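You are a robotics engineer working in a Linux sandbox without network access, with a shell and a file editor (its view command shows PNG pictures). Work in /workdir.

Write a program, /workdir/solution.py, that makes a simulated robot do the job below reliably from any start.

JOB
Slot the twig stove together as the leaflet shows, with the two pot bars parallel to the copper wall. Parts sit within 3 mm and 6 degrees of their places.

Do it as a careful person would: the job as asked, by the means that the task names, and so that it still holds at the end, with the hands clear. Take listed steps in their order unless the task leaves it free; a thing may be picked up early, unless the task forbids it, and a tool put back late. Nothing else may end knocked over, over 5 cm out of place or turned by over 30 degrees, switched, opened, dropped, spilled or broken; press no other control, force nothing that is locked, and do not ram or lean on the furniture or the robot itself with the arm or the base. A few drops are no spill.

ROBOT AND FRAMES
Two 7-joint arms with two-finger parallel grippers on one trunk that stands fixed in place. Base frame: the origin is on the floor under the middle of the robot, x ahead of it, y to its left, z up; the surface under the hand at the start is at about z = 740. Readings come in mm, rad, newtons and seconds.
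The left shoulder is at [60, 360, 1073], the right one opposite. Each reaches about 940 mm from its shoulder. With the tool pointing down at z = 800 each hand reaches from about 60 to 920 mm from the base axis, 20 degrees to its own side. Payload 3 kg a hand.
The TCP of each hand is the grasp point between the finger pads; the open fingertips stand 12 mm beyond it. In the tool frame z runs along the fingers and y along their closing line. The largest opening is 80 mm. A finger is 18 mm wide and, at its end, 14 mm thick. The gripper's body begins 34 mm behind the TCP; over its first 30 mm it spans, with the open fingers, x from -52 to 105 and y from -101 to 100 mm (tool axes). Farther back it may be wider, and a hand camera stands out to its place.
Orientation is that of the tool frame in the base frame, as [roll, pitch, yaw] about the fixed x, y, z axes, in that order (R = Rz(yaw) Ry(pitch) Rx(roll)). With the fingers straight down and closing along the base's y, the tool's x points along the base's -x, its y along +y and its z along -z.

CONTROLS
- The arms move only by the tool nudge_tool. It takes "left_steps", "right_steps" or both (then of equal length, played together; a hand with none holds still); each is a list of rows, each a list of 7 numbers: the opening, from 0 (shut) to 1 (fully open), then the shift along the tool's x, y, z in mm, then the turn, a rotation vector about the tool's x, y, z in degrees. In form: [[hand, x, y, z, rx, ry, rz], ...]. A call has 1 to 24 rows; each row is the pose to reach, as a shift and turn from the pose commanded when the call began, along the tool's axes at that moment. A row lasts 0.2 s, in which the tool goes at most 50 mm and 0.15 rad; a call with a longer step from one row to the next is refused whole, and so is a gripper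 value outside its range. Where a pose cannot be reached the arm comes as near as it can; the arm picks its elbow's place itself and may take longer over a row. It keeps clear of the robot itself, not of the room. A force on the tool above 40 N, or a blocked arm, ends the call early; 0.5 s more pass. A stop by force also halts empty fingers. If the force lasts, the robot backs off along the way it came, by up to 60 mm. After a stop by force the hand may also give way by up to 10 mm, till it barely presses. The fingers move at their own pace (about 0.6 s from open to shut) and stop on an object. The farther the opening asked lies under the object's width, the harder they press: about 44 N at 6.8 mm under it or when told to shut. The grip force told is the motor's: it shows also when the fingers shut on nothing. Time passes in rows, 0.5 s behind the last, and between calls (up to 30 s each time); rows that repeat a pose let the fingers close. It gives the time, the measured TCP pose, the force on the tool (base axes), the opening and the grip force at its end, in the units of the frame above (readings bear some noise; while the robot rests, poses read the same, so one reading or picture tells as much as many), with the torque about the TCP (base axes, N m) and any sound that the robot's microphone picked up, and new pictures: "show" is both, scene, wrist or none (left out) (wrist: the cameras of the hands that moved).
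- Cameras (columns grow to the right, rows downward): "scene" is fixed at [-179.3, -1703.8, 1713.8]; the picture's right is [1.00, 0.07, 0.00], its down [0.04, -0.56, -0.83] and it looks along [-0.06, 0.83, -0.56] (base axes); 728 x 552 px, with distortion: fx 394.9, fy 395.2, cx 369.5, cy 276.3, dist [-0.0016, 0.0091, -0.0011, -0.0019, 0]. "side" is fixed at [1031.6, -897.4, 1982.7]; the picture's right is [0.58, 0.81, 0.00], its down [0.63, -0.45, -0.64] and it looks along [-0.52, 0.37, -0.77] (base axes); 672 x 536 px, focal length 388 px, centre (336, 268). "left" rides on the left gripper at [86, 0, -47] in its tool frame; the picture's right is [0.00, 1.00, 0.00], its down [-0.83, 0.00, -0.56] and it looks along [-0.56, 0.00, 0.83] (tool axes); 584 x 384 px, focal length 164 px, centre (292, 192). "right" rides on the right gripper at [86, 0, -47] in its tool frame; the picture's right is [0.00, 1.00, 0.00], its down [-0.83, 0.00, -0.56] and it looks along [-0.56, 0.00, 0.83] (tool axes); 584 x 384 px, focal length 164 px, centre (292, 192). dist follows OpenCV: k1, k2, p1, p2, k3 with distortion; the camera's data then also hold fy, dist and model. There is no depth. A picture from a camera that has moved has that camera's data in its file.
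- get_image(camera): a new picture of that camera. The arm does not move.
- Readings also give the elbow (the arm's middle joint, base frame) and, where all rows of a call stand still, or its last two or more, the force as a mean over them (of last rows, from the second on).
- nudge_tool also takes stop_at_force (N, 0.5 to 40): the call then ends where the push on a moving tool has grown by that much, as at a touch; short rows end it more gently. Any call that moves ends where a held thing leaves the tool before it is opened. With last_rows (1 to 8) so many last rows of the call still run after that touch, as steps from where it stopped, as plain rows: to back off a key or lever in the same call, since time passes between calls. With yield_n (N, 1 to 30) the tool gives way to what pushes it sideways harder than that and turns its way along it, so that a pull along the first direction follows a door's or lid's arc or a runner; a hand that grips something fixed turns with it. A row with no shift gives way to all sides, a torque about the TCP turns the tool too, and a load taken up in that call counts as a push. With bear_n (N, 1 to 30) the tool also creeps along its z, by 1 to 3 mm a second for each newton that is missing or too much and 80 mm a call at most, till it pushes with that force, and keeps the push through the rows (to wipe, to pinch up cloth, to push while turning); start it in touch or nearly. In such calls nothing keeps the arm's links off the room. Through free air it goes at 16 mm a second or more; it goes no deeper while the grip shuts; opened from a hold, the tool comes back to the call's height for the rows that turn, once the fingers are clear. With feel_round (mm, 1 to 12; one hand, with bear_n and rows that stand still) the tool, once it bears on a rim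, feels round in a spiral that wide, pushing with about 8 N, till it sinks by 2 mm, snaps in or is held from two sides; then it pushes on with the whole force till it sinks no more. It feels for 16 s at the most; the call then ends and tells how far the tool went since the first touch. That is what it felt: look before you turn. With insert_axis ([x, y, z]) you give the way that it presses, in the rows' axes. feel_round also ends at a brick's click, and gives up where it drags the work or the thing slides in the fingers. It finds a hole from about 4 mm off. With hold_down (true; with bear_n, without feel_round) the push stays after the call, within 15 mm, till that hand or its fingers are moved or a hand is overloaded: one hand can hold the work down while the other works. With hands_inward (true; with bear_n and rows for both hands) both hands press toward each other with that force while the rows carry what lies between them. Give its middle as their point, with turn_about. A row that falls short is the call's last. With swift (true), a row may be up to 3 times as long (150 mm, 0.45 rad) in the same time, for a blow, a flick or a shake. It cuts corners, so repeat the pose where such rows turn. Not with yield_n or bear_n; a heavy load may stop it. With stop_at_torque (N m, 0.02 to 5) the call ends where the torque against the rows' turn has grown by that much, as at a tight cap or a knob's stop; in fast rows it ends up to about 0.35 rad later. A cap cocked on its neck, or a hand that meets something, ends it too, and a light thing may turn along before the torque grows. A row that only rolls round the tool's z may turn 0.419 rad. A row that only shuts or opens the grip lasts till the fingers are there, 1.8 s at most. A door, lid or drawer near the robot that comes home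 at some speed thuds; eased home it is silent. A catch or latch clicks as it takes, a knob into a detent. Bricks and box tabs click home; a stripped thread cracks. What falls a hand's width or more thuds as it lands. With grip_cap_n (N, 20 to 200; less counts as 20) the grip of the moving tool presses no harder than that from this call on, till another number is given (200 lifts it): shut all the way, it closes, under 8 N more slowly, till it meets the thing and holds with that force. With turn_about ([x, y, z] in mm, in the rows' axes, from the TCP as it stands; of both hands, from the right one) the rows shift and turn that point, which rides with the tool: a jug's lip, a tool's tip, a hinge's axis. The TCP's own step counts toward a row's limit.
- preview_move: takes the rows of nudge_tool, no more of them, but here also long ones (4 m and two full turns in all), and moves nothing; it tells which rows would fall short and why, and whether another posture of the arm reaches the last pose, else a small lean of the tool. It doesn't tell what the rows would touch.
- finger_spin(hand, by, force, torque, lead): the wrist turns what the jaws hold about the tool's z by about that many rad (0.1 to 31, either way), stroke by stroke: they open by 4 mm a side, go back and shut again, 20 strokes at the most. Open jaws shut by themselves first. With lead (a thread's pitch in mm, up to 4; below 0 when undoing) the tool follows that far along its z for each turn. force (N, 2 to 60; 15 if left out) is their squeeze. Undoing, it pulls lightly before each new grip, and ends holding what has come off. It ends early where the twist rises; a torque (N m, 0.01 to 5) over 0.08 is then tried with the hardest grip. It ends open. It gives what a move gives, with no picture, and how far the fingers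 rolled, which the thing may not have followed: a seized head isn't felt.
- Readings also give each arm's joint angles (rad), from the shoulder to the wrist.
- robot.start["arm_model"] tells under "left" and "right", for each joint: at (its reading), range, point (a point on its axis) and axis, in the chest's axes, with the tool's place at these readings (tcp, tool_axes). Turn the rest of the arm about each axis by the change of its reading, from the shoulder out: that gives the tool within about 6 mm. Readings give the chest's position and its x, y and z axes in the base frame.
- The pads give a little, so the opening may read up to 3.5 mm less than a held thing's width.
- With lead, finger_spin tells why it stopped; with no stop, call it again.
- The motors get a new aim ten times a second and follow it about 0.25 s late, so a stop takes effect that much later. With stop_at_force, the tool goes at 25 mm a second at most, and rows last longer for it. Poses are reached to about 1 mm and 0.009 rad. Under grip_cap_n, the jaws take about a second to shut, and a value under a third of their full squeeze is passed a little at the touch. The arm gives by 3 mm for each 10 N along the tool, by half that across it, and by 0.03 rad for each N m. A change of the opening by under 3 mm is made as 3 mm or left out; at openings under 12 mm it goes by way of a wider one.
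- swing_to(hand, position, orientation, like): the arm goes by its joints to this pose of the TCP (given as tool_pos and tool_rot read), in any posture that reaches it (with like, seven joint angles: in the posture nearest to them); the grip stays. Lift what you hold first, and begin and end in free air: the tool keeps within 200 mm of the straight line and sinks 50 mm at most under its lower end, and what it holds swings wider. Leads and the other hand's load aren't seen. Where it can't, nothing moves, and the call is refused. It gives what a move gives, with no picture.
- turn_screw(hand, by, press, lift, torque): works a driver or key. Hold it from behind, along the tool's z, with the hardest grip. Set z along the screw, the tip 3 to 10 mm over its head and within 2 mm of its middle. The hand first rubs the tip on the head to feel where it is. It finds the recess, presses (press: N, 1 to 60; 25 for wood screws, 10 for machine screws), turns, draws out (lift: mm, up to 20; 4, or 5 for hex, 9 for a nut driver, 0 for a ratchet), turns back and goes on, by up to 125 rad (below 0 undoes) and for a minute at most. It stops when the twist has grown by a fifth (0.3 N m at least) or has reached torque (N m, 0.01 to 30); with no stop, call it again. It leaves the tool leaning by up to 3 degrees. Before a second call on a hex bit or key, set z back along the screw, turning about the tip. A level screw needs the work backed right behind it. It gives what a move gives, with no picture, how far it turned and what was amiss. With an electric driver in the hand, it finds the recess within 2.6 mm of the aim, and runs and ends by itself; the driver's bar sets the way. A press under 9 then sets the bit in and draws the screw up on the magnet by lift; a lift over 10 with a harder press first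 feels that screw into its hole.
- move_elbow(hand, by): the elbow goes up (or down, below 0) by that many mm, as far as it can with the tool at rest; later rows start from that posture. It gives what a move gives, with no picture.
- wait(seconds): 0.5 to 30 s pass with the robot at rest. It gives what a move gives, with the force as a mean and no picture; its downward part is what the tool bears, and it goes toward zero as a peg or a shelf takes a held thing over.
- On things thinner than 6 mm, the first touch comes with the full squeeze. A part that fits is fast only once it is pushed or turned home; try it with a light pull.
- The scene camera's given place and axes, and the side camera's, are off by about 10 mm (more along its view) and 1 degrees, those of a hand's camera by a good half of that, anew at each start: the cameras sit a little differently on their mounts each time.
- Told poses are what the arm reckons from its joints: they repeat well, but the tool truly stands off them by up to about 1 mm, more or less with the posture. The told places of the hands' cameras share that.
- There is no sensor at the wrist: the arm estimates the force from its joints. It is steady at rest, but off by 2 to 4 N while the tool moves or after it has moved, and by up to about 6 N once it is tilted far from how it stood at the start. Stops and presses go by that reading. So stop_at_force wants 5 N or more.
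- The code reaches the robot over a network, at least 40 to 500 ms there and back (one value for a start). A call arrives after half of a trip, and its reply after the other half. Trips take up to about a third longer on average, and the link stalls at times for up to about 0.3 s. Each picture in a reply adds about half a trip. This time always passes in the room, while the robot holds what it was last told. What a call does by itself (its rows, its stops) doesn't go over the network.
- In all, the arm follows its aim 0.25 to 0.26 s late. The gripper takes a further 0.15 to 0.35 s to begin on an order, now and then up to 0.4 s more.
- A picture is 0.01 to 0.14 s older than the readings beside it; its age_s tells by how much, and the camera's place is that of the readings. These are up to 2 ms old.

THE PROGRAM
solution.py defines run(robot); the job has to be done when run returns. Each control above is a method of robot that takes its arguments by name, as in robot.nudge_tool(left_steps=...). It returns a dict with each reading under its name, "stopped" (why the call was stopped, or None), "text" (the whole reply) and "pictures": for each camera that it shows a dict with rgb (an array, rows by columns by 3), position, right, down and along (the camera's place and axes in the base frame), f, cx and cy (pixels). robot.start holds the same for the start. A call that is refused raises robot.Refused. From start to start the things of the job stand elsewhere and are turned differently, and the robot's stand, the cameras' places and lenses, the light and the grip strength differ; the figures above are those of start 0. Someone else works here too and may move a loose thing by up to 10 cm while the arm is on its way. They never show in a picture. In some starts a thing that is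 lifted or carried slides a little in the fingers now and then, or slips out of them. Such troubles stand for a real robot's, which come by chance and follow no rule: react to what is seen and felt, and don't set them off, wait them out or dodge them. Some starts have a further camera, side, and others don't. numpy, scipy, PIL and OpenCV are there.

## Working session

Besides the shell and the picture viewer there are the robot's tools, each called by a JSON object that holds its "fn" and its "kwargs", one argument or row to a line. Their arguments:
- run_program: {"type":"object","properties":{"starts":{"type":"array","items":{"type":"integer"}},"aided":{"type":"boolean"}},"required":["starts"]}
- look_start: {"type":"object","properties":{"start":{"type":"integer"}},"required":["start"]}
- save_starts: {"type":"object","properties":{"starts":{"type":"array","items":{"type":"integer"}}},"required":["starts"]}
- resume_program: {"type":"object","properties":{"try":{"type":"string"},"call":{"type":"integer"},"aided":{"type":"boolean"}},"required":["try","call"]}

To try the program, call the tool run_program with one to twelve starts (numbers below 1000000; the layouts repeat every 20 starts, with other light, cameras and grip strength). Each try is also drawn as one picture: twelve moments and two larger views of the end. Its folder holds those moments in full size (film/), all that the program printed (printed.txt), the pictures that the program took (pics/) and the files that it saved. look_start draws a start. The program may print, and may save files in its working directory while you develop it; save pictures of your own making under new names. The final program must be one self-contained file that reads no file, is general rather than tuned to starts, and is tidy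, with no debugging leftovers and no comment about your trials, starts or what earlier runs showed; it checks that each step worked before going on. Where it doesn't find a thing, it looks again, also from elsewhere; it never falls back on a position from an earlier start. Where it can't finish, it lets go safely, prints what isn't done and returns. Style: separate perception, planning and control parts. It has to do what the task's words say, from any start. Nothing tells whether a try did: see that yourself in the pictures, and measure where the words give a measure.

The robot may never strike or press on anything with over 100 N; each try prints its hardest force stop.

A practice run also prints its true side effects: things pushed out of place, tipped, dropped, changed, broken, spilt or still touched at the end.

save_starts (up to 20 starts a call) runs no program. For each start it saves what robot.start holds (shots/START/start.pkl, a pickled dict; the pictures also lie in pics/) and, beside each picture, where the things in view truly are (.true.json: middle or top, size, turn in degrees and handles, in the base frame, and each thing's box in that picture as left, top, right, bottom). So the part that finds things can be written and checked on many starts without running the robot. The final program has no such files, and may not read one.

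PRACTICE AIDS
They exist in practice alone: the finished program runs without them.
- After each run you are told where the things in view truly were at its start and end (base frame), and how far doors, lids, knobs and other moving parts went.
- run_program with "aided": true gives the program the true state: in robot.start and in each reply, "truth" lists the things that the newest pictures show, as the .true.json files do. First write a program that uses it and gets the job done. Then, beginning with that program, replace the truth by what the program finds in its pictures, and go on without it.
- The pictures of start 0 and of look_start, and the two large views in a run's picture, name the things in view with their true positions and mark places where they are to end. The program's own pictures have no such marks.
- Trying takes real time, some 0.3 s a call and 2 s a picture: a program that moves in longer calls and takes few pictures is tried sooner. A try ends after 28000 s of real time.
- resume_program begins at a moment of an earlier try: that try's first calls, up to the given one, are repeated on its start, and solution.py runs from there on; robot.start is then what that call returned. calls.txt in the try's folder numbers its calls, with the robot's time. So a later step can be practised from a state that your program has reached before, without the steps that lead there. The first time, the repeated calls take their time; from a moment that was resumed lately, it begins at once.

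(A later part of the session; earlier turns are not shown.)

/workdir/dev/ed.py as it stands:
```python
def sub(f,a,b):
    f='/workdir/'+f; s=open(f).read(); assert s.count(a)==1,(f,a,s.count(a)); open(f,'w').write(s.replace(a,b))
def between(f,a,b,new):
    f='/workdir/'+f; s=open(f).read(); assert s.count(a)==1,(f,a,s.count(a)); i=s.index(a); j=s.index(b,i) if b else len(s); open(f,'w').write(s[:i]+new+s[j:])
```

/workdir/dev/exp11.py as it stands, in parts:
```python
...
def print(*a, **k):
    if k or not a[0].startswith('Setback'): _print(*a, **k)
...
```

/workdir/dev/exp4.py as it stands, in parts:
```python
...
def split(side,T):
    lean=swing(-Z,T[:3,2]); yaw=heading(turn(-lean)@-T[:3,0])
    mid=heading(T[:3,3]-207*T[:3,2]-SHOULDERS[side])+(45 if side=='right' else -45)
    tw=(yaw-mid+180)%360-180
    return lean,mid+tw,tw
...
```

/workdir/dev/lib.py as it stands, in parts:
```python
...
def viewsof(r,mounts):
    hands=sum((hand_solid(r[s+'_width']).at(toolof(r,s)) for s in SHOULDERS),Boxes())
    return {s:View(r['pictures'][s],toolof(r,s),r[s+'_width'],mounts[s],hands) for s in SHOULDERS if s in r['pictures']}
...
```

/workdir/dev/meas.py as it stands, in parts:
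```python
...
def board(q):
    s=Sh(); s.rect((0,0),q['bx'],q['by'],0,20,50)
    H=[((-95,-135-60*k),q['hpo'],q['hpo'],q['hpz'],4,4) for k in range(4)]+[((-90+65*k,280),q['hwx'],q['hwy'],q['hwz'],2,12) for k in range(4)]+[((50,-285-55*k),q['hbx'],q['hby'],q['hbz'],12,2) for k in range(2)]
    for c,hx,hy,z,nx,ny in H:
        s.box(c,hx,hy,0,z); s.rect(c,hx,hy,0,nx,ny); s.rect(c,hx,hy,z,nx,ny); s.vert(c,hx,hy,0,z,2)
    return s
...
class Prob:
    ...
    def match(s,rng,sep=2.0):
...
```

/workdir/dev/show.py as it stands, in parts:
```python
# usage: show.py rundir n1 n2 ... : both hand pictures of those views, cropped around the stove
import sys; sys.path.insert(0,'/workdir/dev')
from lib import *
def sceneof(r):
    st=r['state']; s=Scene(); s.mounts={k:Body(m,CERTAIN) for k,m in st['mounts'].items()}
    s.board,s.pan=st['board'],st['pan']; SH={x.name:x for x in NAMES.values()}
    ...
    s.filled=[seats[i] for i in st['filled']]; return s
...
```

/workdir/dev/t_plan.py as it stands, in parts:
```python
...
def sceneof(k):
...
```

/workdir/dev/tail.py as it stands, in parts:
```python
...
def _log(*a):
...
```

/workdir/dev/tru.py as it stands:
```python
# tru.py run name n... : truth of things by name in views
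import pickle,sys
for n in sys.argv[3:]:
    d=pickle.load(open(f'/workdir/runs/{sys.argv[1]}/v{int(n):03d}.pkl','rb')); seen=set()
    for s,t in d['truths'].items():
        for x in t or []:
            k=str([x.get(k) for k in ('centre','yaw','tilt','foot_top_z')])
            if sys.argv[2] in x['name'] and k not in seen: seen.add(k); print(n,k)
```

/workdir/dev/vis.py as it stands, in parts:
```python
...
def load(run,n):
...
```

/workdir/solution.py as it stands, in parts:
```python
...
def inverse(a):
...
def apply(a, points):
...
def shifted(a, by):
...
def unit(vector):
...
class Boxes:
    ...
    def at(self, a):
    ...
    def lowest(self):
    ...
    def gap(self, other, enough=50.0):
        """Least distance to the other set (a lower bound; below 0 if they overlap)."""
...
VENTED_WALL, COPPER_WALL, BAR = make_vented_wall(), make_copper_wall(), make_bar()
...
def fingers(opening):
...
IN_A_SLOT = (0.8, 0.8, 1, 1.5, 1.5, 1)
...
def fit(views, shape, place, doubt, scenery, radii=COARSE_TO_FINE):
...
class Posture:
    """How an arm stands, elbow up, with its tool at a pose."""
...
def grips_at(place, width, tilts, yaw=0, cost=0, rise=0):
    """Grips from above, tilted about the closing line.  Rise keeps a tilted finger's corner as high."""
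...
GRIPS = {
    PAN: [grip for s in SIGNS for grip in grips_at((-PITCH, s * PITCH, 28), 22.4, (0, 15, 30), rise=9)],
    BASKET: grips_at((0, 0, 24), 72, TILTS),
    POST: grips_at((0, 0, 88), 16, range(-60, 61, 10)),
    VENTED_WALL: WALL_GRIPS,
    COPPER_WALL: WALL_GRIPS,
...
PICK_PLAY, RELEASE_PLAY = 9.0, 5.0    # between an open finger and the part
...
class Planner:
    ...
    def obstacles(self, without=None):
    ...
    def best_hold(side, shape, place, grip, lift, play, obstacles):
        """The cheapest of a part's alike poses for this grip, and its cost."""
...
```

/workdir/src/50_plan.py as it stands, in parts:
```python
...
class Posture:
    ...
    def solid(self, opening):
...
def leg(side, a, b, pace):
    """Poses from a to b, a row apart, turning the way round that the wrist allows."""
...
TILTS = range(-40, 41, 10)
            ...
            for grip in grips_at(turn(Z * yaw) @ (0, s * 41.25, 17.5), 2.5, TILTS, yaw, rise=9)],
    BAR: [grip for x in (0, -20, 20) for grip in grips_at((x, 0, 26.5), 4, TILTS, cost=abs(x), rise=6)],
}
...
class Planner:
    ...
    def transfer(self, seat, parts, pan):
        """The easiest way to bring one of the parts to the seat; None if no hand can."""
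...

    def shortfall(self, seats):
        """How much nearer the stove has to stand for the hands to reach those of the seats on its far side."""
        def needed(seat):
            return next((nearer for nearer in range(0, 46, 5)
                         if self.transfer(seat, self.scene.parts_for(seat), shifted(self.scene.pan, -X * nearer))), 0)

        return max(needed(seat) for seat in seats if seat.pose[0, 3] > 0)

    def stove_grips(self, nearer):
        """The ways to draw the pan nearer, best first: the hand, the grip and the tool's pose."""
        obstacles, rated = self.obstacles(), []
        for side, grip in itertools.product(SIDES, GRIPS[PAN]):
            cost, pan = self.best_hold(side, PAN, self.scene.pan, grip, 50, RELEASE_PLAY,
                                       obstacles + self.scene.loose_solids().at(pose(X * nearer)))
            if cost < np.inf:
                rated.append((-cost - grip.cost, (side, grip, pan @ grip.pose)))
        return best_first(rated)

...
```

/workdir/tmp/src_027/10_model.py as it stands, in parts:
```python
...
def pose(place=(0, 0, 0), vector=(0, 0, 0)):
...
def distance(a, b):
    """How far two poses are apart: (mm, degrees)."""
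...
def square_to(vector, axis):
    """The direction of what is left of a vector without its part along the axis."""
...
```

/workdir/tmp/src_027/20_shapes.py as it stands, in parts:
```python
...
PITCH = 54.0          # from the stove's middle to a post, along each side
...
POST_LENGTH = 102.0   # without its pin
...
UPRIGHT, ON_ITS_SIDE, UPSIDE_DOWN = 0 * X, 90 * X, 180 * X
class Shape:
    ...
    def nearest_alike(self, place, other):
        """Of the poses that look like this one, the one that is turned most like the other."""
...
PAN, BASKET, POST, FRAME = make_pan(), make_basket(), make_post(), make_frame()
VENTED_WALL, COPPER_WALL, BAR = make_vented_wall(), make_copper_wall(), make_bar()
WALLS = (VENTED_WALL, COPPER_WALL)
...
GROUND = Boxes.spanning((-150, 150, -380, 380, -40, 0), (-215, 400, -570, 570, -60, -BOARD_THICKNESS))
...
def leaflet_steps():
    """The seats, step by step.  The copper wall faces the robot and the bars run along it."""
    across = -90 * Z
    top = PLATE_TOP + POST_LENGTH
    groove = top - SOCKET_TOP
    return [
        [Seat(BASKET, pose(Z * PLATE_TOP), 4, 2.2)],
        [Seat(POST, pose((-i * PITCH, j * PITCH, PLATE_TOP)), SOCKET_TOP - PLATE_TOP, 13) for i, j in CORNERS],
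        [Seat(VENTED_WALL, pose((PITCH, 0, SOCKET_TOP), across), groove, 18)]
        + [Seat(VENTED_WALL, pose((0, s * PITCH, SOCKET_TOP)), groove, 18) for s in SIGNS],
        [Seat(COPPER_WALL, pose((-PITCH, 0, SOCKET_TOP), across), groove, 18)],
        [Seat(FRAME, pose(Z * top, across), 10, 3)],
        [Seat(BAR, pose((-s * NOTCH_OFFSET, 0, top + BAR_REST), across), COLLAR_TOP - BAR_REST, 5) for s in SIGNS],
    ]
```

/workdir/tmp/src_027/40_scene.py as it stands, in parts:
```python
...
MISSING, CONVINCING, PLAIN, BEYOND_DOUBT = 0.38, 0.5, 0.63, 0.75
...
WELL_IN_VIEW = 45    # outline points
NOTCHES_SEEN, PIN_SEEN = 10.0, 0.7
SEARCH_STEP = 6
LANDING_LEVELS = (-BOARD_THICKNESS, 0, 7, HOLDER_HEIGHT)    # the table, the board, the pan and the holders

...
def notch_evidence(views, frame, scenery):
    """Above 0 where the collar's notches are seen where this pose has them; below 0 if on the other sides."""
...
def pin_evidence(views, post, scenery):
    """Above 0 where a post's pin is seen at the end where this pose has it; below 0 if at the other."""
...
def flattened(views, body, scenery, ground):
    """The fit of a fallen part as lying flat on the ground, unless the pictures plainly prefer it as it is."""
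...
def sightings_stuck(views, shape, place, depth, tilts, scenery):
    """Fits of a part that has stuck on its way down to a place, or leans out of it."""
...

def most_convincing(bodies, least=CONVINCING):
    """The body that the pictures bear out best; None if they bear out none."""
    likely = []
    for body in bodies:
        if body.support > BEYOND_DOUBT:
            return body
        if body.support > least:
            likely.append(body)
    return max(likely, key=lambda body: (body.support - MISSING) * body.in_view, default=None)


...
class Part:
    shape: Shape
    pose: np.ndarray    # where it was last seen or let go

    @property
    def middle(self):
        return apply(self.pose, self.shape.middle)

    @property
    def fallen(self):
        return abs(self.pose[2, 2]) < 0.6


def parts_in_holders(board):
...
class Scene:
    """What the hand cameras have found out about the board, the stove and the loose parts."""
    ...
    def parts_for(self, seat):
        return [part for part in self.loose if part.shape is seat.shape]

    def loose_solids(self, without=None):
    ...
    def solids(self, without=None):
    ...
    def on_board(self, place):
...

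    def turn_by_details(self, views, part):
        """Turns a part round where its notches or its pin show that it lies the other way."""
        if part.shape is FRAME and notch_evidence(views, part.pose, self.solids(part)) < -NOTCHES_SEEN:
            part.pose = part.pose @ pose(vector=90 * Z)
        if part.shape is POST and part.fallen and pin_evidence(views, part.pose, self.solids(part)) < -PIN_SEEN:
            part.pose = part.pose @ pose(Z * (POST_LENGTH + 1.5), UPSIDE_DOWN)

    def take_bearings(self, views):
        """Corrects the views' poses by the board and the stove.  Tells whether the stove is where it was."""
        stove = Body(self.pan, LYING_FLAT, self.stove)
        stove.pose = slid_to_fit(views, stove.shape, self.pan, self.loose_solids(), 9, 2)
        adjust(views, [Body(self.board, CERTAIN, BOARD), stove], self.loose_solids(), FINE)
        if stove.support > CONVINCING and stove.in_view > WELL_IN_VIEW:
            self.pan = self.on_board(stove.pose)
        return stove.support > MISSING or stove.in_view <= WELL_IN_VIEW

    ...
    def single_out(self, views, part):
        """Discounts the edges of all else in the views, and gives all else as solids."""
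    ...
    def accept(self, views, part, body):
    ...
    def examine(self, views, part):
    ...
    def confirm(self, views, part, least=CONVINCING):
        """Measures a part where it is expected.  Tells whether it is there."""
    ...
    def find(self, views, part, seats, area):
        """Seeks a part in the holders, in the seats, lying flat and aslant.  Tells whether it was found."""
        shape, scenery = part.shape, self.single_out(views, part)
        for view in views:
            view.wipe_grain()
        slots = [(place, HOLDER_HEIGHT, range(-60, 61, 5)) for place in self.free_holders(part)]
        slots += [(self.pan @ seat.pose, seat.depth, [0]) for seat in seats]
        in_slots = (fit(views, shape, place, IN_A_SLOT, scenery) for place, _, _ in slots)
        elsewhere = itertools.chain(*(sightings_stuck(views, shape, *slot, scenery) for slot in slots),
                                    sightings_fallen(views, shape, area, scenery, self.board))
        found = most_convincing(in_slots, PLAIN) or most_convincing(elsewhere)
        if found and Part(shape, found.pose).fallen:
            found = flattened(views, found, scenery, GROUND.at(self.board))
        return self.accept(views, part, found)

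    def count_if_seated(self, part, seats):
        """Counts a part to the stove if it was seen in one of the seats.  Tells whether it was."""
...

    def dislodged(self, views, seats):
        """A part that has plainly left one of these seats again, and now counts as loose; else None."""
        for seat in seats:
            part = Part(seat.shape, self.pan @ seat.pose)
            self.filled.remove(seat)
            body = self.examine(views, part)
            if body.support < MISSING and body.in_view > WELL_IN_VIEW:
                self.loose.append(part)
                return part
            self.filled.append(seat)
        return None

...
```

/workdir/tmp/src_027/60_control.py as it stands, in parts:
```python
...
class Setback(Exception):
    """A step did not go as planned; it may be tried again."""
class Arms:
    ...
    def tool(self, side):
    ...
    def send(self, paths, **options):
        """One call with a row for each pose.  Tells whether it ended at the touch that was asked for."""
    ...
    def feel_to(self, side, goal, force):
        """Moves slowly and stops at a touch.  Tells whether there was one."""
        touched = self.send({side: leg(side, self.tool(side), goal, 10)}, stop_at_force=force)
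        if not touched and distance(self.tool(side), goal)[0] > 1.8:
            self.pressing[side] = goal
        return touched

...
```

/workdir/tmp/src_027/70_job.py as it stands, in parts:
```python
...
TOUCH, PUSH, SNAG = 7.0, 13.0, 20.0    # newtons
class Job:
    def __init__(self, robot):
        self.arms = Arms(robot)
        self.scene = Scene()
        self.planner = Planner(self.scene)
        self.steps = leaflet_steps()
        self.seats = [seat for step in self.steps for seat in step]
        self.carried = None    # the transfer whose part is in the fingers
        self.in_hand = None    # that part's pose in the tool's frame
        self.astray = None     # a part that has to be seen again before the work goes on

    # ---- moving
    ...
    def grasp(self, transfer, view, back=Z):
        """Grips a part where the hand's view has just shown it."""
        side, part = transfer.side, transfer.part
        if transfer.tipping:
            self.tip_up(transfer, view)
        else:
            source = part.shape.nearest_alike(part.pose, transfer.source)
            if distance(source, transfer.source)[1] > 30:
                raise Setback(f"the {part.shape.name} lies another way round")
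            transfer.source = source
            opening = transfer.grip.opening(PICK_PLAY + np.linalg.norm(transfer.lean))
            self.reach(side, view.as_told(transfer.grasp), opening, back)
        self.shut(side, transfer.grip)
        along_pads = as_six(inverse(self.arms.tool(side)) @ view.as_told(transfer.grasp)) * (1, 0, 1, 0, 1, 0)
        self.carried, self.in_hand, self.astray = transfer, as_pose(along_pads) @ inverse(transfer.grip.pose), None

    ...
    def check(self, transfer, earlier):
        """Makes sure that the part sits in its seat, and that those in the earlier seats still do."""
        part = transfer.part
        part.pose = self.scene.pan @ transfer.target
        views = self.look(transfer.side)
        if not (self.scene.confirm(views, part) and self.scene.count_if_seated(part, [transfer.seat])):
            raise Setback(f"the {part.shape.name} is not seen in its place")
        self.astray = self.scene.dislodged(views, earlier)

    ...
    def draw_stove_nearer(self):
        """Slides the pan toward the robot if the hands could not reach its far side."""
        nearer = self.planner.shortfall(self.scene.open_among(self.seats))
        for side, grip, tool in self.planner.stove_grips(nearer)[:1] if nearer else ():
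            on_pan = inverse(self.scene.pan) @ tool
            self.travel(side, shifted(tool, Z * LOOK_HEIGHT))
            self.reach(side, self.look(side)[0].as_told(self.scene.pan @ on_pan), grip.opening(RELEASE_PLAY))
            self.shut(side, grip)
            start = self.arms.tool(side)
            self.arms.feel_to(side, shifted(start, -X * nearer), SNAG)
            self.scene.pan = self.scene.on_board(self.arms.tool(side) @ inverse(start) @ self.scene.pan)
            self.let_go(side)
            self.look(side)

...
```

```bash
cd /workdir && cat dev/t_exam.py; cat dev/base.py | head -60; cd dev; python tru.py 029_start140 vented 28 35 | head; python tru.py 029_start140 post 24 28
```

```text
from t_held import *
import re
from multiprocessing import Pool
def one(d):
    out=[]; lines=open(d+'/log.txt').read().split('\n'); seats=sum(leaflet_steps(),[])
    for i,l in enumerate(lines):
        if ' views ' not in l or i+3>=len(lines): continue
        m=re.match(r' *[\d.]+ +fit (.*?) [\d.]+/',lines[i+2])
        if not m or m[1]=='board' or 'INHAND' in lines[i+3] or ' fit ' in lines[i+3]: continue
        f=d+f'/v{int(l.split()[-1]):03d}.pkl'; r=L(f); s=sceneof(r); st=r['state']
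        if len(r['pictures'])<2: continue
        V=list(viewsof(r,s.mounts).values()); s.take_bearings(V)
        if 'SEATED' in lines[i+3]:
            kind='check'; part=s.loose[st['astray']]; mid=pose(part.shape.middle)
            part.pose=part.shape.nearest_alike(s.pan@min((x for x in seats if x.shape is part.shape),key=lambda x:distance(s.pan@x.pose@mid,part.pose@mid)[0]).pose,part.pose)
        else:
            kind='pick'; pl=[x for x in lines[:i] if 'PLAN' in x][-1]; p=np.array(re.search(r'array\(\[(.*?)\]',pl)[1].split(','),float)
            part=min((x for x in s.loose if x.shape.name==m[1]),key=lambda x:np.linalg.norm(x.pose[:3,3]-p[:3]))
        t=true_of(r,part.shape,part.middle); sh=part.shape
        if kind=='check' or not t: t=apply(part.pose,Z*MID[sh])
        else: t=np.array(t['centre'])
        if np.linalg.norm(t-part.middle)>10: continue
        sc=s.single_out(V,part); doubt = ANYHOW if part.shape in (BASKET, FRAME) else IN_A_SLOT
        B=[s.examine(V,part)]
        out.append((kind+' '+sh.name,[np.linalg.norm(apply(b.pose,Z*MID[sh])-t) for b in B],[b.support for b in B],f[14:]))
    return out
if __name__=='__main__':
    R=sum(Pool(2).map(one,sorted(d for p in sys.argv[1:] for d in glob.glob('/workdir/runs/'+p)),1),[])
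    for n in sorted({r[0] for r in R}):
        E,S=(np.array([r[k] for r in R if r[0]==n]) for k in (1,2))
        print(n,len(E),'err',E.mean(0),'max',E.max(0),'sup',S.mean(0),'min',S.min(0))
import numpy as np, pickle, os, sys
from scipy.spatial.transform import Rotation as Rot
DOWN=np.diag([-1.,1.,-1.])
def Rz(a): return Rot.from_euler('z',a,degrees=True).as_matrix()
def Ry(a): return Rot.from_euler('y',a,degrees=True).as_matrix()
def Rx(a): return Rot.from_euler('x',a,degrees=True).as_matrix()
CAM=np.array([86.,0,-47.])
class Arm:
    def __init__(s,robot,side):
        s.r=robot; s.side=side; s.last=robot.start; s.sync(); s.open=s.last[side+'_width']/80
        s.open=min(1,s.open)
    def meas(s):
        return np.array(s.last[s.side+'_tool_pos'],float),Rot.from_euler('xyz',s.last[s.side+'_tool_rot']).as_matrix()
    def sync(s): s.p,s.R=s.meas()
    def move(s,p,R=None,op=None,step=40,hold=1,**kw):
        p=np.array(p,float); R=s.R if R is None else R
        if op is not None: s.open=op
        d=s.R.T@(p-s.p); rv=Rot.from_matrix(s.R.T@R).as_rotvec()
        n=max(1,int(np.ceil(max(np.linalg.norm(d)/step,np.linalg.norm(rv)/0.14))))
        if n+hold>24:
            s.move(s.p+(p-s.p)/2,s.R@Rot.from_rotvec(rv/2).as_matrix(),step=step,hold=0,**kw)
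            return s.move(p,R,step=step,hold=hold,**kw)
        rows=[[s.open,*(d*k/n),*np.degrees(rv*k/n)] for k in list(range(1,n+1))+[n]*hold]
        rows=[[float(v) for v in r] for r in rows]
        s.last=s.r.nudge_tool(**{s.side+'_steps':rows},**kw)
        if s.last['stopped']:
            print('STOP',s.last['stopped']); s.sync()
        else: s.p,s.R=p,R
        return s.last
    def cam_to(s,c,R): return s.move(np.array(c)-R@CAM,R)
    def pic(s,name,cam=None):
        r=s.r.get_image(camera=cam or s.side)
        pickle.dump(r,open(name+'.pkl','wb'))
        return r
28 [[810.0, 82.0, 834.0], -89.0, 0, [793.0, 874.0]]
28 [[705.0, 360.0, 790.0], -90.0, 1, [749.0, 830.0]]
28 [[770.0, 360.0, 790.0], -90.0, 1, [749.0, 830.0]]
35 [[810.0, 82.0, 833.0], -88.0, 0, [792.0, 874.0]]
35 [[752.0, 26.0, 837.0], 0.0, 0, [797.0, 878.0]]
35 [[769.0, 360.0, 790.0], -90.0, 0, [749.0, 830.0]]
24 [[808.0, 134.0, 817.0], 0.0, 0, [761.0, 873.0]]
24 [[700.0, 134.0, 817.0], 180.0, 0, [761.0, 873.0]]
24 [[700.0, 26.0, 817.0], -90.0, 0, [761.0, 873.0]]
24 [[808.0, 25.0, 817.0], 180.0, 2, [761.0, 873.0]]
28 [[809.0, 136.0, 817.0], 0.0, 3, [761.0, 874.0]]
28 [[700.0, 134.0, 817.0], 180.0, 0, [761.0, 873.0]]
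28 [[700.0, 26.0, 817.0], -90.0, 0, [761.0, 873.0]]
28 [[808.0, 24.0, 817.0], 180.0, 3, [761.0, 874.0]]
```

```bash
cd /workdir/dev && cat > t_high.py <<'EOF'
from t_held import *
import re
from multiprocessing import Pool
def one(d):
    out=[]; lines=open(d+'/log.txt').read().split('\n'); seats=sum(leaflet_steps(),[])
    for i,l in enumerate(lines):
        if ' views ' not in l or i+3>=len(lines): continue
        m=re.match(r' *[\d.]+ +fit (.*?) [\d.]+/',lines[i+2])
        if not m or m[1]=='board' or 'SEATED' not in lines[i+3]: continue
        f=d+f'/v{int(l.split()[-1]):03d}.pkl'; r=L(f); s=sceneof(r); st=r['state']
        if len(r['pictures'])<2: continue
        V=list(viewsof(r,s.mounts).values()); s.take_bearings(V)
        part=s.loose[st['astray']]; mid=pose(part.shape.middle); sh=part.shape
        seat=min((x for x in seats if x.shape is part.shape),key=lambda x:distance(s.pan@x.pose@mid,part.pose@mid)[0])
        part.pose=part.shape.nearest_alike(s.pan@seat.pose,part.pose)
        a=s.examine(V,part); sc=s.single_out(V,part)
        import time; t=time.process_time()
        b=max(sightings_stuck(V,sh,part.pose,min(seat.depth,30),[0],sc),key=lambda b:b.support,default=a)
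        out.append((sh.name,a.support,b.support,b.pose[2,3]-part.pose[2,3],f[14:],a.in_view,b.in_view,time.process_time()-t))
    return out
if __name__=='__main__':
    R=sum(Pool(2).map(one,sorted(d for p in sys.argv[1:] for d in glob.glob('/workdir/runs/'+p)),1),[])
    for n in sorted({r[0] for r in R}):
        Q=[r for r in R if r[0]==n]
        print(n,len(Q),'support pct',np.percentile([r[1] for r in Q],[0,2,10,50]).round(2),'t %.2f'%np.mean([r[7] for r in Q]))
        for r in Q:
            if r[3]>2.5: print('    %.2f/%d -> %.2f/%d dz %.1f %s'%(r[1],r[5],r[2],r[6],r[3],r[4]))
EOF
OMP_NUM_THREADS=1 timeout 570 python t_high.py '029*' '027*' '024*'
```

```text
copper wall 35 support pct [0.75 0.75 0.79 0.85] t 0.13
    0.75/46 -> 0.65/61 dz 5.3 027_start123/v033.pkl
corner post 144 support pct [0.57 0.6  0.66 0.77] t 0.13
    0.81/60 -> 0.61/86 dz 3.5 024_start101/v022.pkl
    0.74/60 -> 0.50/87 dz 7.6 024_start107/v011.pkl
    0.62/63 -> 0.33/96 dz 8.6 024_start109/v011.pkl
    0.83/36 -> 0.84/49 dz 2.7 024_start110/v020.pkl
    0.59/69 -> 0.42/73 dz 4.9 024_start111/v018.pkl
    0.74/32 -> 0.45/91 dz 4.3 024_start111/v025.pkl
    0.84/48 -> 0.73/71 dz 4.9 027_start121/v022.pkl
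    0.57/68 -> 0.54/76 dz 3.3 027_start123/v018.pkl
    0.61/68 -> 0.46/83 dz 7.5 029_start147/v011.pkl
fire basket 36 support pct [0.62 0.63 0.69 0.74] t 0.11
pot bar 67 support pct [0.72 0.75 0.81 0.86] t 0.12
vented wall 108 support pct [0.57 0.64 0.73 0.86] t 0.12
    0.91/62 -> 0.68/45 dz 3.4 024_start100/v027.pkl
    0.83/52 -> 0.77/38 dz 3.1 024_start104/v027.pkl
    0.79/50 -> 0.67/52 dz 3.7 027_start114/v023.pkl
    0.66/82 -> 0.86/90 dz 11.2 029_start140/v028.pkl
    0.58/57 -> 0.70/101 dz 13.1 029_start140/v035.pkl
```

```bash
cd /workdir && cat > /tmp/e.py <<'EOF'
import sys; sys.path.insert(0,'/workdir/dev')
from ed import *
f='src/40_scene.py'
sub(f, '''def most_convincing(''', '''def or_stuck(views, body, depth, scenery):
    """The fit of a part in its slot; or as stuck on its way there, if the pictures plainly prefer that."""
    for stuck in sightings_stuck(views, body.shape, body.prior, depth, [0], scenery):
        if stuck.support > body.support + 0.05 and stuck.solid.lowest() > body.solid.lowest() + 3:
            return stuck
    return body


def most_convincing(''')
sub(f, '''    pose: np.ndarray    # where it was last seen or let go
''', '''    pose: np.ndarray       # where it was last seen or let go
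    surety: float = 1.0    # the evidence so far that it lies this way round
''')
between(f, '''    def turn_by_details(''', '''    def take_bearings(''', '''    def turn_by_details(self, views, part):
        """Turns a part round where its notches or its pin have shown, on the whole, that it lies the other way."""
        if part.shape is FRAME:
            part.surety += notch_evidence(views, part.pose, self.solids(part)) / NOTCHES_SEEN
        if part.shape is POST and part.fallen:
            part.surety += pin_evidence(views, part.pose, self.solids(part)) / PIN_SEEN
        if part.surety < 0:
            part.pose, part.surety = part.pose @ OTHER_WAY_ROUND[part.shape], -part.surety

''')
sub(f, '''NOTCHES_SEEN, PIN_SEEN = 10.0, 0.7
''', '''NOTCHES_SEEN, PIN_SEEN = 10.0, 0.7
OTHER_WAY_ROUND = {FRAME: pose(vector=90 * Z), POST: pose(Z * (POST_LENGTH + 1.5), UPSIDE_DOWN)}
''')
sub(f, '''        return [part for part in self.loose if part.shape is seat.shape]
''', '''        """The loose parts that suit a seat; only those on the stove, if any has stuck or fallen there."""
        parts = [part for part in self.loose if part.shape is seat.shape]
        return [part for part in parts if abs(apply(inverse(self.pan), part.middle)[:2]).max() < PITCH + 15] or parts
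''')
sub(f, '''        in_slots = (fit(views, shape, place, IN_A_SLOT, scenery) for place, _, _ in slots)
''', '''        in_slots = (or_stuck(views, fit(views, shape, place, IN_A_SLOT, scenery), depth, scenery)
                    for place, depth, _ in slots)
''')
sub(f, '''            found = flattened(views, found, scenery, GROUND.at(self.board))
''', '''            found = flattened(views, found, scenery, GROUND.at(self.board))
        part.surety = Part.surety
''')
sub(f, '''    def dislodged(''', '''    def confirm_seated(self, views, part, seat):
        """Measures a part that has been put into a seat.  Tells whether it sits there, and counts it if so."""
        body = or_stuck(views, self.examine(views, part), seat.depth, self.solids(part))
        return body.support > CONVINCING and self.accept(views, part, body) and self.count_if_seated(part, [seat])

    def dislodged(''')
f='src/70_job.py'
sub(f, "        if not (self.scene.confirm(views, part) and self.scene.count_if_seated(part, [transfer.seat])):", "        if not self.scene.confirm_seated(views, part, transfer.seat):")
sub(f, '''                raise Setback(f"the {part.shape.name} lies another way round")''', '''                self.astray = None
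                raise Setback(f"the {part.shape.name} lies another way round")''')
f='src/60_control.py'
sub(f, '''        touched = self.send({side: leg(side, self.tool(side), goal, 10)}, stop_at_force=force)
        if not touched and distance(self.tool(side), goal)[0] > 1.8:
''', '''        way = unit((goal - self.tool(side))[:3, 3])
        touched = self.send({side: leg(side, self.tool(side), goal, 10)}, stop_at_force=force)
        if not touched and (goal - self.tool(side))[:3, 3] @ way > 1.8:
''')
f='src/20_shapes.py'
s=open('/workdir/'+f).read().replace('groove, 18)','groove, 6)'); open('/workdir/'+f,'w').write(s)
f='src/50_plan.py'
sub(f, "for x in (0, -20, 20) for", "for x in (0, -20, 20, -32, 32) for")
EOF
python /tmp/e.py; grep -n "def take_bearings" src/40_scene.py; dev/build.sh final; awk 'length>120{print FNR": "length}' solution.py; cat > /tmp/t.py <<'EOF'
import sys; sys.path.insert(0,'/workdir'); sys.dont_write_bytecode=True
from solution import *
for bx,by in ((779,80),(729,80),(729,30),(729,-70),(629,130),(779,130),(729,130)):
  s=Scene(); s.board=pose((bx,by,749)); s.pan=s.board@pose((25,0,0))
  s.loose=[Part(FRAME,s.board@pose((50,-175,0)))]+parts_in_holders(s.board)
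  [p for p in s.loose if p.shape is VENTED_WALL][-1].shape=COPPER_WALL
  P=Planner(s); out=[]
  for seat in sum(leaflet_steps(),[])[1:]:
    if seat.pose[0,3]>0:
      n=next((n for n in range(-16,60,2) if P.transfer(seat,s.parts_for(seat),shifted(s.pan,-X*n))),None)
      out.append((seat.shape.name,n))
  print(bx,by,out)
EOF
python /tmp/t.py
```

```text
255:    def take_bearings(self, views):
2004 solution.py
779 80 [('corner post', -16), ('corner post', -16), ('vented wall', 12), ('pot bar', 40)]
729 80 [('corner post', -16), ('corner post', -16), ('vented wall', -16), ('pot bar', -10)]
729 30 [('corner post', -16), ('corner post', -16), ('vented wall', -16), ('pot bar', -16)]
729 -70 [('corner post', -16), ('corner post', -16), ('vented wall', -16), ('pot bar', -16)]
629 130 [('corner post', -16), ('corner post', -16), ('vented wall', -16), ('pot bar', -16)]
779 130 [('corner post', -16), ('corner post', -16), ('vented wall', 4), ('pot bar', None)]
729 130 [('corner post', -16), ('corner post', -16), ('vented wall', -16), ('pot bar', -16)]
```

```bash
cd /workdir && cat > /tmp/t.py <<'EOF'
import sys; sys.path.insert(0,'/workdir'); sys.dont_write_bytecode=True
from solution import *
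s=Scene(); s.board=pose((779,80,749)); s.pan=s.board@pose((25-35,0,0))
s.loose=parts_in_holders(s.board)[-2:]
steps=leaflet_steps(); s.filled=[q for st in steps[:-1] for q in st]
P=Planner(s); seat=steps[-1][0]; ob=P.obstacles()
for g in GRIPS[BAR]+[grip for x in (0,-20,20) for grip in grips_at((x, 0, 26.5), 4, (-50,50), cost=abs(x), rise=6)]:
  for al in BAR.alike:
    t=s.pan@seat.pose@al@g.pose; a,b=Posture('right',t),Posture('right',shifted(t,Z*37))
    if a.stretch<724:
      print('x',round(g.pose[0,3]),'tilt',round(np.degrees(np.arcsin(g.pose[0,2]))),'stretch %.0f %.0f bend %.0f roll %.0f gaps %.1f %.1f'%(a.stretch,b.stretch,a.bend,a.roll,a.solid(None).gap(ob,15),fingers(14).at(t).gap(ob,4)),'pick',[round(min(999,P.best_hold('right',BAR,p.pose,g,50,PICK_PLAY,P.obstacles(p))[0])) for p in s.loose])
EOF
python /tmp/t.py
```

```text
x 0 tilt -40 stretch 709 708 bend 57 roll -144 gaps 15.0 -0.0 pick [999, 999]
x 0 tilt -30 stretch 719 719 bend 64 roll -153 gaps 15.0 -0.5 pick [36, 40]
x 0 tilt 30 stretch 719 719 bend 64 roll 27 gaps 15.0 -0.5 pick [42, 46]
x 0 tilt 40 stretch 709 708 bend 57 roll 36 gaps 15.0 -0.0 pick [999, 999]
x -20 tilt -40 stretch 717 716 bend 59 roll -147 gaps 7.6 -0.0 pick [999, 999]
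x -20 tilt 20 stretch 723 724 bend 70 roll 22 gaps 15.0 -0.6 pick [21, 24]
x -20 tilt 30 stretch 711 711 bend 60 roll 30 gaps 15.0 -0.5 pick [999, 999]
x -20 tilt 40 stretch 701 700 bend 56 roll 38 gaps 15.0 -0.0 pick [999, 999]
x 20 tilt -40 stretch 701 700 bend 56 roll -142 gaps 15.0 -0.0 pick [999, 999]
x 20 tilt -30 stretch 711 711 bend 60 roll -150 gaps 15.0 -0.5 pick [39, 999]
x 20 tilt -20 stretch 723 724 bend 70 roll -158 gaps 15.0 -0.6 pick [23, 28]
x 20 tilt 40 stretch 717 716 bend 59 roll 33 gaps 3.3 -0.0 pick [999, 999]
x -32 tilt -40 stretch 722 721 bend 62 roll -150 gaps 7.6 -0.0 pick [999, 999]
x -32 tilt 20 stretch 718 719 bend 67 roll 24 gaps 15.0 -0.6 pick [24, 27]
x -32 tilt 30 stretch 706 706 bend 58 roll 31 gaps 15.0 -0.5 pick [999, 999]
x -32 tilt 40 stretch 696 695 bend 55 roll 39 gaps 15.0 -0.0 pick [999, 999]
x 32 tilt -40 stretch 696 695 bend 55 roll -141 gaps 15.0 -0.0 pick [999, 999]
x 32 tilt -30 stretch 706 706 bend 58 roll -149 gaps 15.0 -0.5 pick [40, 999]
x 32 tilt -20 stretch 718 719 bend 67 roll -156 gaps 15.0 -0.6 pick [25, 30]
x 32 tilt 40 stretch 722 721 bend 62 roll 30 gaps -4.4 -0.0 pick [999, 999]
x 0 tilt -50 stretch 701 699 bend 55 roll -136 gaps 11.7 0.9 pick [999, 999]
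x 0 tilt 50 stretch 701 699 bend 55 roll 44 gaps 8.5 0.9 pick [999, 999]
x -20 tilt -50 stretch 709 707 bend 56 roll -138 gaps -2.1 0.9 pick [999, 999]
x -20 tilt 50 stretch 694 692 bend 55 roll 46 gaps 15.0 0.9 pick [999, 999]
x 20 tilt -50 stretch 694 692 bend 55 roll -134 gaps 15.0 0.9 pick [999, 999]
x 20 tilt 50 stretch 709 707 bend 56 roll 42 gaps -7.1 0.9 pick [999, 999]
```

```bash
cd /workdir && cat > /tmp/e.py <<'EOF'
import sys; sys.path.insert(0,'/workdir/dev')
from ed import *
sub('src/50_plan.py', "    BAR: [grip for x in (0, -20, 20, -32, 32) for grip in grips_at((x, 0, 26.5), 4, TILTS, cost=abs(x), rise=6)],",
"""    BAR: grips_at((0, 0, 26.5), 4, TILTS, rise=6)
    + [grip for x in (-32, -20, 20, 32)
       for grip in grips_at((x, 0, 26.5), 4, -np.sign(x) * np.arange(0, 41, 5), cost=abs(x), rise=6)],""")
EOF
python /tmp/e.py; dev/build.sh final; cat > /tmp/t.py <<'EOF'
import sys; sys.path.insert(0,'/workdir'); sys.dont_write_bytecode=True
from solution import *
steps=leaflet_steps()
for bx,by in ((779,80),(729,80),(779,130),(779,30)):
  s=Scene(); s.board=pose((bx,by,749)); s.pan=s.board@pose((25,0,0))
  s.loose=[Part(FRAME,s.board@pose((70,-183,0)))]+parts_in_holders(s.board)
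  P=Planner(s); print(bx,by,'shortfall',P.shortfall([q for q in sum(steps,[])]))
  s.loose=s.loose[-2:]; s.filled=sum(steps[:-1],[])
  out=[]
  for n in range(-20,50,4):
    t=P.transfer(steps[-1][0],s.loose,shifted(s.pan,-X*n))
    if t: out.append((n,t.side[0],round(t.grip.pose[0,3]),round(np.degrees(np.arcsin(t.grip.pose[0,2])))))
  print(out)
EOF
python /tmp/t.py; grep -h "PLAN pot" runs/02[479]_*/log.txt | awk '{print $5,$6}' | sort | uniq -c
```

```text
2006 solution.py
779 80 shortfall 40
[(40, 'r', 0, 30), (44, 'r', 0, 30), (48, 'r', -32, 15)]
729 80 shortfall 0
[(-8, 'r', 0, 30), (-4, 'r', -20, 20), (0, 'r', -32, 15), (4, 'r', -20, 15), (8, 'r', 0, 20), (12, 'r', 0, 20), (16, 'r', -20, 10), (20, 'r', -20, 10), (24, 'r', 0, 10), (28, 'r', 0, 10), (32, 'r', 0, 10), (36, 'r', 0, 10), (40, 'r', 0, 10), (44, 'r', 0, 10), (48, 'r', 0, 10)]
779 130 shortfall 5
[]
779 30 shortfall 25
[(20, 'r', 0, 30), (24, 'r', -20, 20), (28, 'r', -32, 15), (32, 'r', 0, 20), (36, 'r', 0, 20), (40, 'r', 0, 20), (44, 'r', 0, 20), (48, 'r', 0, 10)]
     47 ('right', 0,
     15 ('right', 10,
      2 ('right', 30,
      5 ('right', 40,
     14 None 
```

```bash
cd /workdir && cat > /tmp/t2.py <<'EOF'
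import sys; sys.path.insert(0,'/workdir'); sys.dont_write_bytecode=True
from solution import *
s=Scene(); s.board=pose((779,80,749)); s.pan=s.board@pose((25-35,0,0))
s.loose=parts_in_holders(s.board)[-2:]
steps=leaflet_steps(); s.filled=[q for st in steps[:-1] for q in st]
P=Planner(s); seat=steps[-1][0]
for x,tl in ((0,30),(0,35),(-10,30),(-20,25),(-20,30),(-32,20),(-32,25),(0,-35),(0,-40),(20,-30),(20,-35),(32,-30),(32,-35)]:
  g=grips_at((x,0,26.5),4,[tl],rise=6)[0]
  a=min((Posture('right',s.pan@seat.pose@al@g.pose) for al in BAR.alike),key=lambda p:p.stretch); b=Posture('right',shifted(a.tool,Z*37))
  print(x,tl,'seat %.0f roll %.0f %.0f'%(a.stretch,a.roll,b.roll),end=' | ')
  p=s.loose[0]
  for al in BAR.alike:
    a=Posture('right',p.pose@al@g.pose); print('str %.0f bend %.0f roll %.0f gap %.1f'%(a.stretch,a.bend,a.roll,a.solid(None).gap(P.obstacles(p),15)),end=' | ')
  print()
EOF
python /tmp/t2.py; python - <<'EOF'
import pickle
d=pickle.load(open('/workdir/shots/1/start.pkl','rb')); print([j['range'] for j in d['arm_model']['right']['joints']] if 'joints' in d['arm_model']['right'] else d['arm_model']['right'].keys())
EOF
grep -h "mv r" runs/02[479]_*/log.txt | sed 's/.* j \[//; s/\].*//' | awk '{print $7}' | sort -g | sed -n '1p;$p'
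```

```text
dict_keys(['at', 'range', 'point', 'axis', 'slides', 'tcp', 'tool_axes'])
-2.77
1.64  File "/tmp/t2.py", line 7
    for x,tl in ((0,30),(0,35),(-10,30),(-20,25),(-20,30),(-32,20),(-32,25),(0,-35),(0,-40),(20,-30),(20,-35),(32,-30),(32,-35)]:
                                                                                                                               ^
SyntaxError: closing parenthesis ']' does not match opening parenthesis '('
```

```bash
cd /workdir && sed -i 's/(32,-35)\]:/(32,-35)):/' /tmp/t2.py && python /tmp/t2.py; python - <<'EOF'
import pickle
d=pickle.load(open('/workdir/shots/1/start.pkl','rb')); print(d['arm_model']['right']['range'])
EOF
```

```text
0 30 seat 719 roll 27 25 | str 627 bend 10 roll -79 gap 3.9 | str 813 bend 102 roll 125 gap 6.0 | 
0 35 seat 713 roll 31 30 | str 620 bend 7 roll -105 gap -5.3 | str 832 bend 107 roll 125 gap 0.3 | 
-10 30 seat 715 roll 29 27 | str 617 bend 8 roll -82 gap 3.2 | str 823 bend 102 roll 125 gap -3.0 | 
-20 25 seat 716 roll 26 25 | str 616 bend 13 roll -70 gap 0.0 | str 813 bend 97 roll 125 gap -6.2 | 
-20 30 seat 711 roll 30 28 | str 608 bend 8 roll -87 gap 0.0 | str 832 bend 102 roll 125 gap -12.1 | 
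-32 20 seat 718 roll 24 23 | str 615 bend 18 roll -65 gap 8.8 | str 806 bend 92 roll 125 gap -13.8 | 
-32 25 seat 711 roll 27 26 | str 605 bend 12 roll -73 gap 0.0 | str 825 bend 98 roll 125 gap -17.1 | 
0 -35 seat 713 roll -149 -150 | str 832 bend 107 roll -55 gap 15.0 | str 620 bend 7 roll 75 gap 15.0 | 
0 -40 seat 709 roll -144 -146 | str 851 bend 112 roll -55 gap 7.3 | str 616 bend -11 roll 53 gap 14.6 | 
20 -30 seat 711 roll -150 -152 | str 832 bend 102 roll -55 gap 15.0 | str 608 bend 8 roll 93 gap 15.0 | 
20 -35 seat 705 roll -146 -148 | str 852 bend 107 roll -55 gap 10.8 | str 602 bend -8 roll 63 gap 15.0 | 
32 -30 seat 706 roll -149 -150 | str 844 bend 103 roll -55 gap 15.0 | str 597 bend 7 roll 87 gap 15.0 | 
32 -35 seat 701 roll -145 -147 | str 863 bend 107 roll -55 gap -0.1 | str 590 bend -9 roll 58 gap 15.0 | 
[[-2.86234, 2.86234], [-1.72788, 1.72788], [-2.86234, 2.86234], [0.10472, 3.03687], [-2.86234, 2.86234], [-0.57596, 3.12414], [-3.64774, 2.07694]]
```

```bash
cd /workdir && cat > /tmp/e.py <<'EOF'
import sys; sys.path.insert(0,'/workdir/dev')
from ed import *
f='src/50_plan.py'
sub(f, """    BAR: grips_at((0, 0, 26.5), 4, TILTS, rise=6)
    + [grip for x in (-32, -20, 20, 32)
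       for grip in grips_at((x, 0, 26.5), 4, -np.sign(x) * np.arange(0, 41, 5), cost=abs(x), rise=6)],""",
 "    BAR: [grip for x in (0, -20, 20) for grip in grips_at((x, 0, 26.5), 4, TILTS, cost=abs(x), rise=6)],")
between(f, "    def shortfall(", "    def stove_grips(", '''    def shortfall(self, seats):
        """The shift toward the robot that brings the seats on the stove's far side into reach, with 5 mm to spare."""
        def needed(seat):
            return next((nearer for nearer in range(0, 46, 3)
                         if self.transfer(seat, self.scene.parts_for(seat), shifted(pan, (nearer - 5) * way))), 0)

        pan = self.scene.pan
        way = -square_to(pan[:3, 3], Z)
        return way * max(needed(seat) for seat in seats if seat.pose[0, 3] > 0)

''')
sub(f, "def stove_grips(self, nearer):", "def stove_grips(self, shift):")
sub(f, '"""The ways to draw the pan nearer, best', '"""The ways to slide the pan, best')
sub(f, ".at(pose(X * nearer)))", ".at(pose(-shift)))")
f='src/70_job.py'
sub(f, "        nearer = self.planner.shortfall(", "        shift = self.planner.shortfall(")
sub(f, "self.planner.stove_grips(nearer)[:1] if nearer else ():", "self.planner.stove_grips(shift)[:1] if shift.any() else ():")
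sub(f, """            start = self.arms.tool(side)
            self.arms.feel_to(side, shifted(start, -X * nearer), SNAG)
            self.scene.pan = self.scene.on_board(self.arms.tool(side) @ inverse(start) @ self.scene.pan)
""", """            gripped = self.arms.tool(side)
            self.arms.feel_to(side, shifted(gripped, shift), SNAG)
            self.scene.pan = self.scene.on_board(self.arms.tool(side) @ inverse(gripped) @ self.scene.pan)
""")
EOF
python /tmp/e.py; dev/build.sh final; python /tmp/t.py | grep short
cat > dev/exp13.py <<'EOF'


_n = []
_line_up = Job.line_up
def _off(job, t, knocked):
    seated = _line_up(job, t, knocked)
    if t.part.shape in WALLS and t.part not in _n and len(_n) < 4:
        _n.append(t.part)
        r = np.random.default_rng(int(abs(job.arms.robot.start['left_tool_pos'][0] * 1000)) + len(_n))
        place = job.scene.pan @ t.target
        off = place[:3, 0] * r.choice([-1, 1]) * r.uniform(2, 3.5) + place[:3, 1] * r.choice([-1, 1]) * r.uniform(1, 4)
        t.seat.guided = 40 if len(_n) % 2 else 6
        _log('DROP offset', off, t.seat.guided)
        return shifted(seated, off)
    t.seat.guided = min(t.seat.guided, 6 if t.part.shape in WALLS else 99)
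    return seated
Job.line_up = _off
EOF
dev/build.sh dev/exp13.py
```

```text
2006 solution.py
779 80 shortfall [-41.79361562  -4.15856872  -0.        ]
729 80 shortfall [-0. -0. -0.]
779 130 shortfall [-8.88460904 -1.43656614 -0.        ]
779 30 shortfall [-29.9791374   -1.11862453  -0.        ]
2084 solution.py
```

{"fn": "run_program", "kwargs": {
  "starts": [140,141,145,147],
  "aided": true
}}

```text
start 140: the program ran to its end; ended at 515 s after 312 calls; force stops 0; side effects: none; picture: runs/030_start140/film.png
truly, at the start (base frame, mm): black fire basket middle [612.0, 51.0, 766.0], turned -31.0 degrees; grooved corner post middle [634.0, -55.0, 805.0], turned -90.0 degrees; grooved corner post middle [634.0, -115.0, 805.0], turned -90.0 degrees; grooved corner post middle [634.0, -175.0, 805.0], turned -90.0 degrees; grooved corner post middle [634.0, -235.0, 805.0], turned -90.0 degrees; vented stove wall middle [640.0, 360.0, 790.0], turned -90.0 degrees; vented stove wall middle [705.0, 360.0, 790.0], turned -90.0 degrees; vented stove wall middle [770.0, 360.0, 790.0], turned -90.0 degrees; copper feed wall middle [834.0, 360.0, 790.0], turned -90.0 degrees; black top frame middle [779.0, -95.0, 758.0], turned -90.0 degrees; pot bar middle [779.0, -205.0, 761.0], turned 0.0 degrees; pot bar middle [779.0, -260.0, 761.0], turned 0.0 degrees; square ash pan middle [754.0, 80.0, 765.0], turned -90.0 degrees; twig stove board middle [729.0, 80.0, 751.0], turned -90.0 degrees
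truly, at the end (base frame, mm): black fire basket middle [754.0, 80.0, 778.0], turned -13.0 degrees; grooved corner post middle [808.0, 134.0, 817.0], turned 0.0 degrees; grooved corner post middle [700.0, 134.0, 817.0], turned 180.0 degrees; grooved corner post middle [700.0, 26.0, 817.0], turned -90.0 degrees; grooved corner post middle [808.0, 26.0, 817.0], turned -180.0 degrees; vented stove wall middle [808.0, 80.0, 822.0], turned -90.0 degrees; vented stove wall middle [754.0, 134.0, 822.0], turned 0.0 degrees; vented stove wall middle [753.0, 26.0, 822.0], turned 0.0 degrees; copper feed wall middle [700.0, 80.0, 822.0], turned -90.0 degrees; black top frame middle [754.0, 80.0, 873.0], turned -90.0 degrees; pot bar middle [776.0, 81.0, 879.0], turned 90.0 degrees; pot bar middle [731.0, 80.0, 879.0], turned 90.0 degrees
The stove is assembled.

start 141: the program ran to its end; ended at 502 s after 298 calls; force stops 0; side effects: none; picture: runs/030_start141/film.png
truly, at the start (base frame, mm): black fire basket middle [834.0, 222.0, 766.0], turned -121.0 degrees; grooved corner post middle [684.0, -55.0, 805.0], turned -90.0 degrees; grooved corner post middle [684.0, -115.0, 805.0], turned -90.0 degrees; grooved corner post middle [684.0, -175.0, 805.0], turned -90.0 degrees; grooved corner post middle [684.0, -235.0, 805.0], turned -90.0 degrees; vented stove wall middle [690.0, 360.0, 790.0], turned -90.0 degrees; vented stove wall middle [755.0, 360.0, 790.0], turned -90.0 degrees; vented stove wall middle [820.0, 360.0, 790.0], turned -90.0 degrees; copper feed wall middle [884.0, 360.0, 790.0], turned -90.0 degrees; black top frame middle [849.0, -103.0, 758.0], turned -172.0 degrees; pot bar middle [829.0, -205.0, 761.0], turned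 0.0 degrees; pot bar middle [829.0, -260.0, 761.0], turned 0.0 degrees; twig stove board middle [779.0, 80.0, 751.0], turned -90.0 degrees
truly, at the end (base frame, mm): black fire basket middle [761.0, 78.0, 778.0], turned -167.0 degrees; grooved corner post middle [814.0, 132.0, 817.0], turned -89.0 degrees; grooved corner post middle [708.0, 22.0, 817.0], turned -89.0 degrees; grooved corner post middle [706.0, 131.0, 817.0], turned -179.0 degrees; grooved corner post middle [816.0, 25.0, 817.0], turned -179.0 degrees; vented stove wall middle [815.0, 78.0, 822.0], turned -89.0 degrees; vented stove wall middle [762.0, 23.0, 822.0], turned 1.0 degrees; vented stove wall middle [760.0, 131.0, 822.0], turned 1.0 degrees; copper feed wall middle [707.0, 76.0, 822.0], turned -89.0 degrees; black top frame middle [761.0, 77.0, 873.0], turned 91.0 degrees; pot bar middle [783.0, 78.0, 879.0], turned 91.0 degrees; pot bar middle [739.0, 78.0, 879.0], turned 91.0 degrees
The stove is assembled.

start 145: the program ran to its end; ended at 493 s after 316 calls; force stops 0; side effects: none; picture: runs/030_start145/film.png
truly, at the start (base frame, mm): black fire basket middle [468.0, 182.0, 764.0], turned 103.0 degrees; grooved corner post middle [534.0, -55.0, 805.0], turned -90.0 degrees; grooved corner post middle [534.0, -115.0, 805.0], turned -90.0 degrees; grooved corner post middle [534.0, -175.0, 805.0], turned -90.0 degrees; grooved corner post middle [534.0, -235.0, 805.0], turned -90.0 degrees; vented stove wall middle [540.0, 360.0, 790.0], turned -90.0 degrees; vented stove wall middle [605.0, 360.0, 790.0], turned -90.0 degrees; vented stove wall middle [670.0, 360.0, 790.0], turned -90.0 degrees; copper feed wall middle [734.0, 360.0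, 790.0], turned -90.0 degrees; black top frame middle [684.0, -73.0, 758.0], turned -179.0 degrees; pot bar middle [679.0, -205.0, 761.0], turned 0.0 degrees; pot bar middle [679.0, -260.0, 761.0], turned 0.0 degrees; square ash pan middle [654.0, 80.0, 765.0], turned -90.0 degrees; twig stove board middle [629.0, 80.0, 751.0], turned -90.0 degrees
truly, at the end (base frame, mm): black fire basket middle [654.0, 80.0, 778.0], turned 146.0 degrees; grooved corner post middle [708.0, 26.0, 817.0], turned -90.0 degrees; grooved corner post middle [600.0, 26.0, 817.0], turned -90.0 degrees; grooved corner post middle [600.0, 134.0, 817.0], turned -90.0 degrees; grooved corner post middle [708.0, 134.0, 817.0], turned -180.0 degrees; vented stove wall middle [654.0, 134.0, 822.0], turned 0.0 degrees; vented stove wall middle [654.0, 26.0, 822.0], turned 0.0 degrees; vented stove wall middle [708.0, 81.0, 822.0], turned -90.0 degrees; copper feed wall middle [600.0, 81.0, 822.0], turned -90.0 degrees; black top frame middle [653.0, 81.0, 873.0], turned -90.0 degrees; pot bar middle [676.0, 81.0, 879.0], turned 90.0 degrees; pot bar middle [631.0, 81.0, 878.0], turned 90.0 degrees
The stove is assembled.

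start 147: the program ran to its end; ended at 453 s after 298 calls; force stops 0; side effects: none; picture: runs/030_start147/film.png
truly, at the start (base frame, mm): black fire basket middle [524.0, -70.0, 765.0], turned -132.0 degrees; grooved corner post middle [584.0, -155.0, 805.0], turned -90.0 degrees; grooved corner post middle [584.0, -215.0, 805.0], turned -90.0 degrees; grooved corner post middle [584.0, -275.0, 805.0], turned -90.0 degrees; grooved corner post middle [584.0, -335.0, 805.0], turned -90.0 degrees; vented stove wall middle [590.0, 260.0, 790.0], turned -90.0 degrees; vented stove wall middle [655.0, 260.0, 790.0], turned -90.0 degrees; vented stove wall middle [720.0, 260.0, 790.0], turned -90.0 degrees; copper feed wall middle [784.0, 260.0, 790.0], turned -90.0 degrees; black top frame middle [729.0, -195.0, 758.0], turned -90.0 degrees; pot bar middle [729.0, -305.0, 761.0], turned 0.0 degrees; pot bar middle [729.0, -360.0, 761.0], turned 0.0 degrees; square ash pan middle [704.0, -20.0, 765.0], turned -90.0 degrees; twig stove board middle [679.0, -20.0, 751.0], turned -90.0 degrees
truly, at the end (base frame, mm): black fire basket middle [704.0, -20.0, 778.0], turned -177.0 degrees; grooved corner post middle [758.0, -74.0, 817.0], turned -90.0 degrees; grooved corner post middle [650.0, -74.0, 817.0], turned -90.0 degrees; grooved corner post middle [650.0, 34.0, 817.0], turned -90.0 degrees; grooved corner post middle [758.0, 34.0, 817.0], turned 180.0 degrees; vented stove wall middle [758.0, -20.0, 822.0], turned -90.0 degrees; vented stove wall middle [704.0, -74.0, 822.0], turned 0.0 degrees; vented stove wall middle [703.0, 34.0, 822.0], turned 0.0 degrees; copper feed wall middle [650.0, -21.0, 822.0], turned -90.0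 degrees; black top frame middle [704.0, -20.0, 873.0], turned -90.0 degrees; pot bar middle [725.0, -19.0, 879.0], turned 90.0 degrees; pot bar middle [682.0, -20.0, 879.0], turned 90.0 degrees
The stove is assembled.
```

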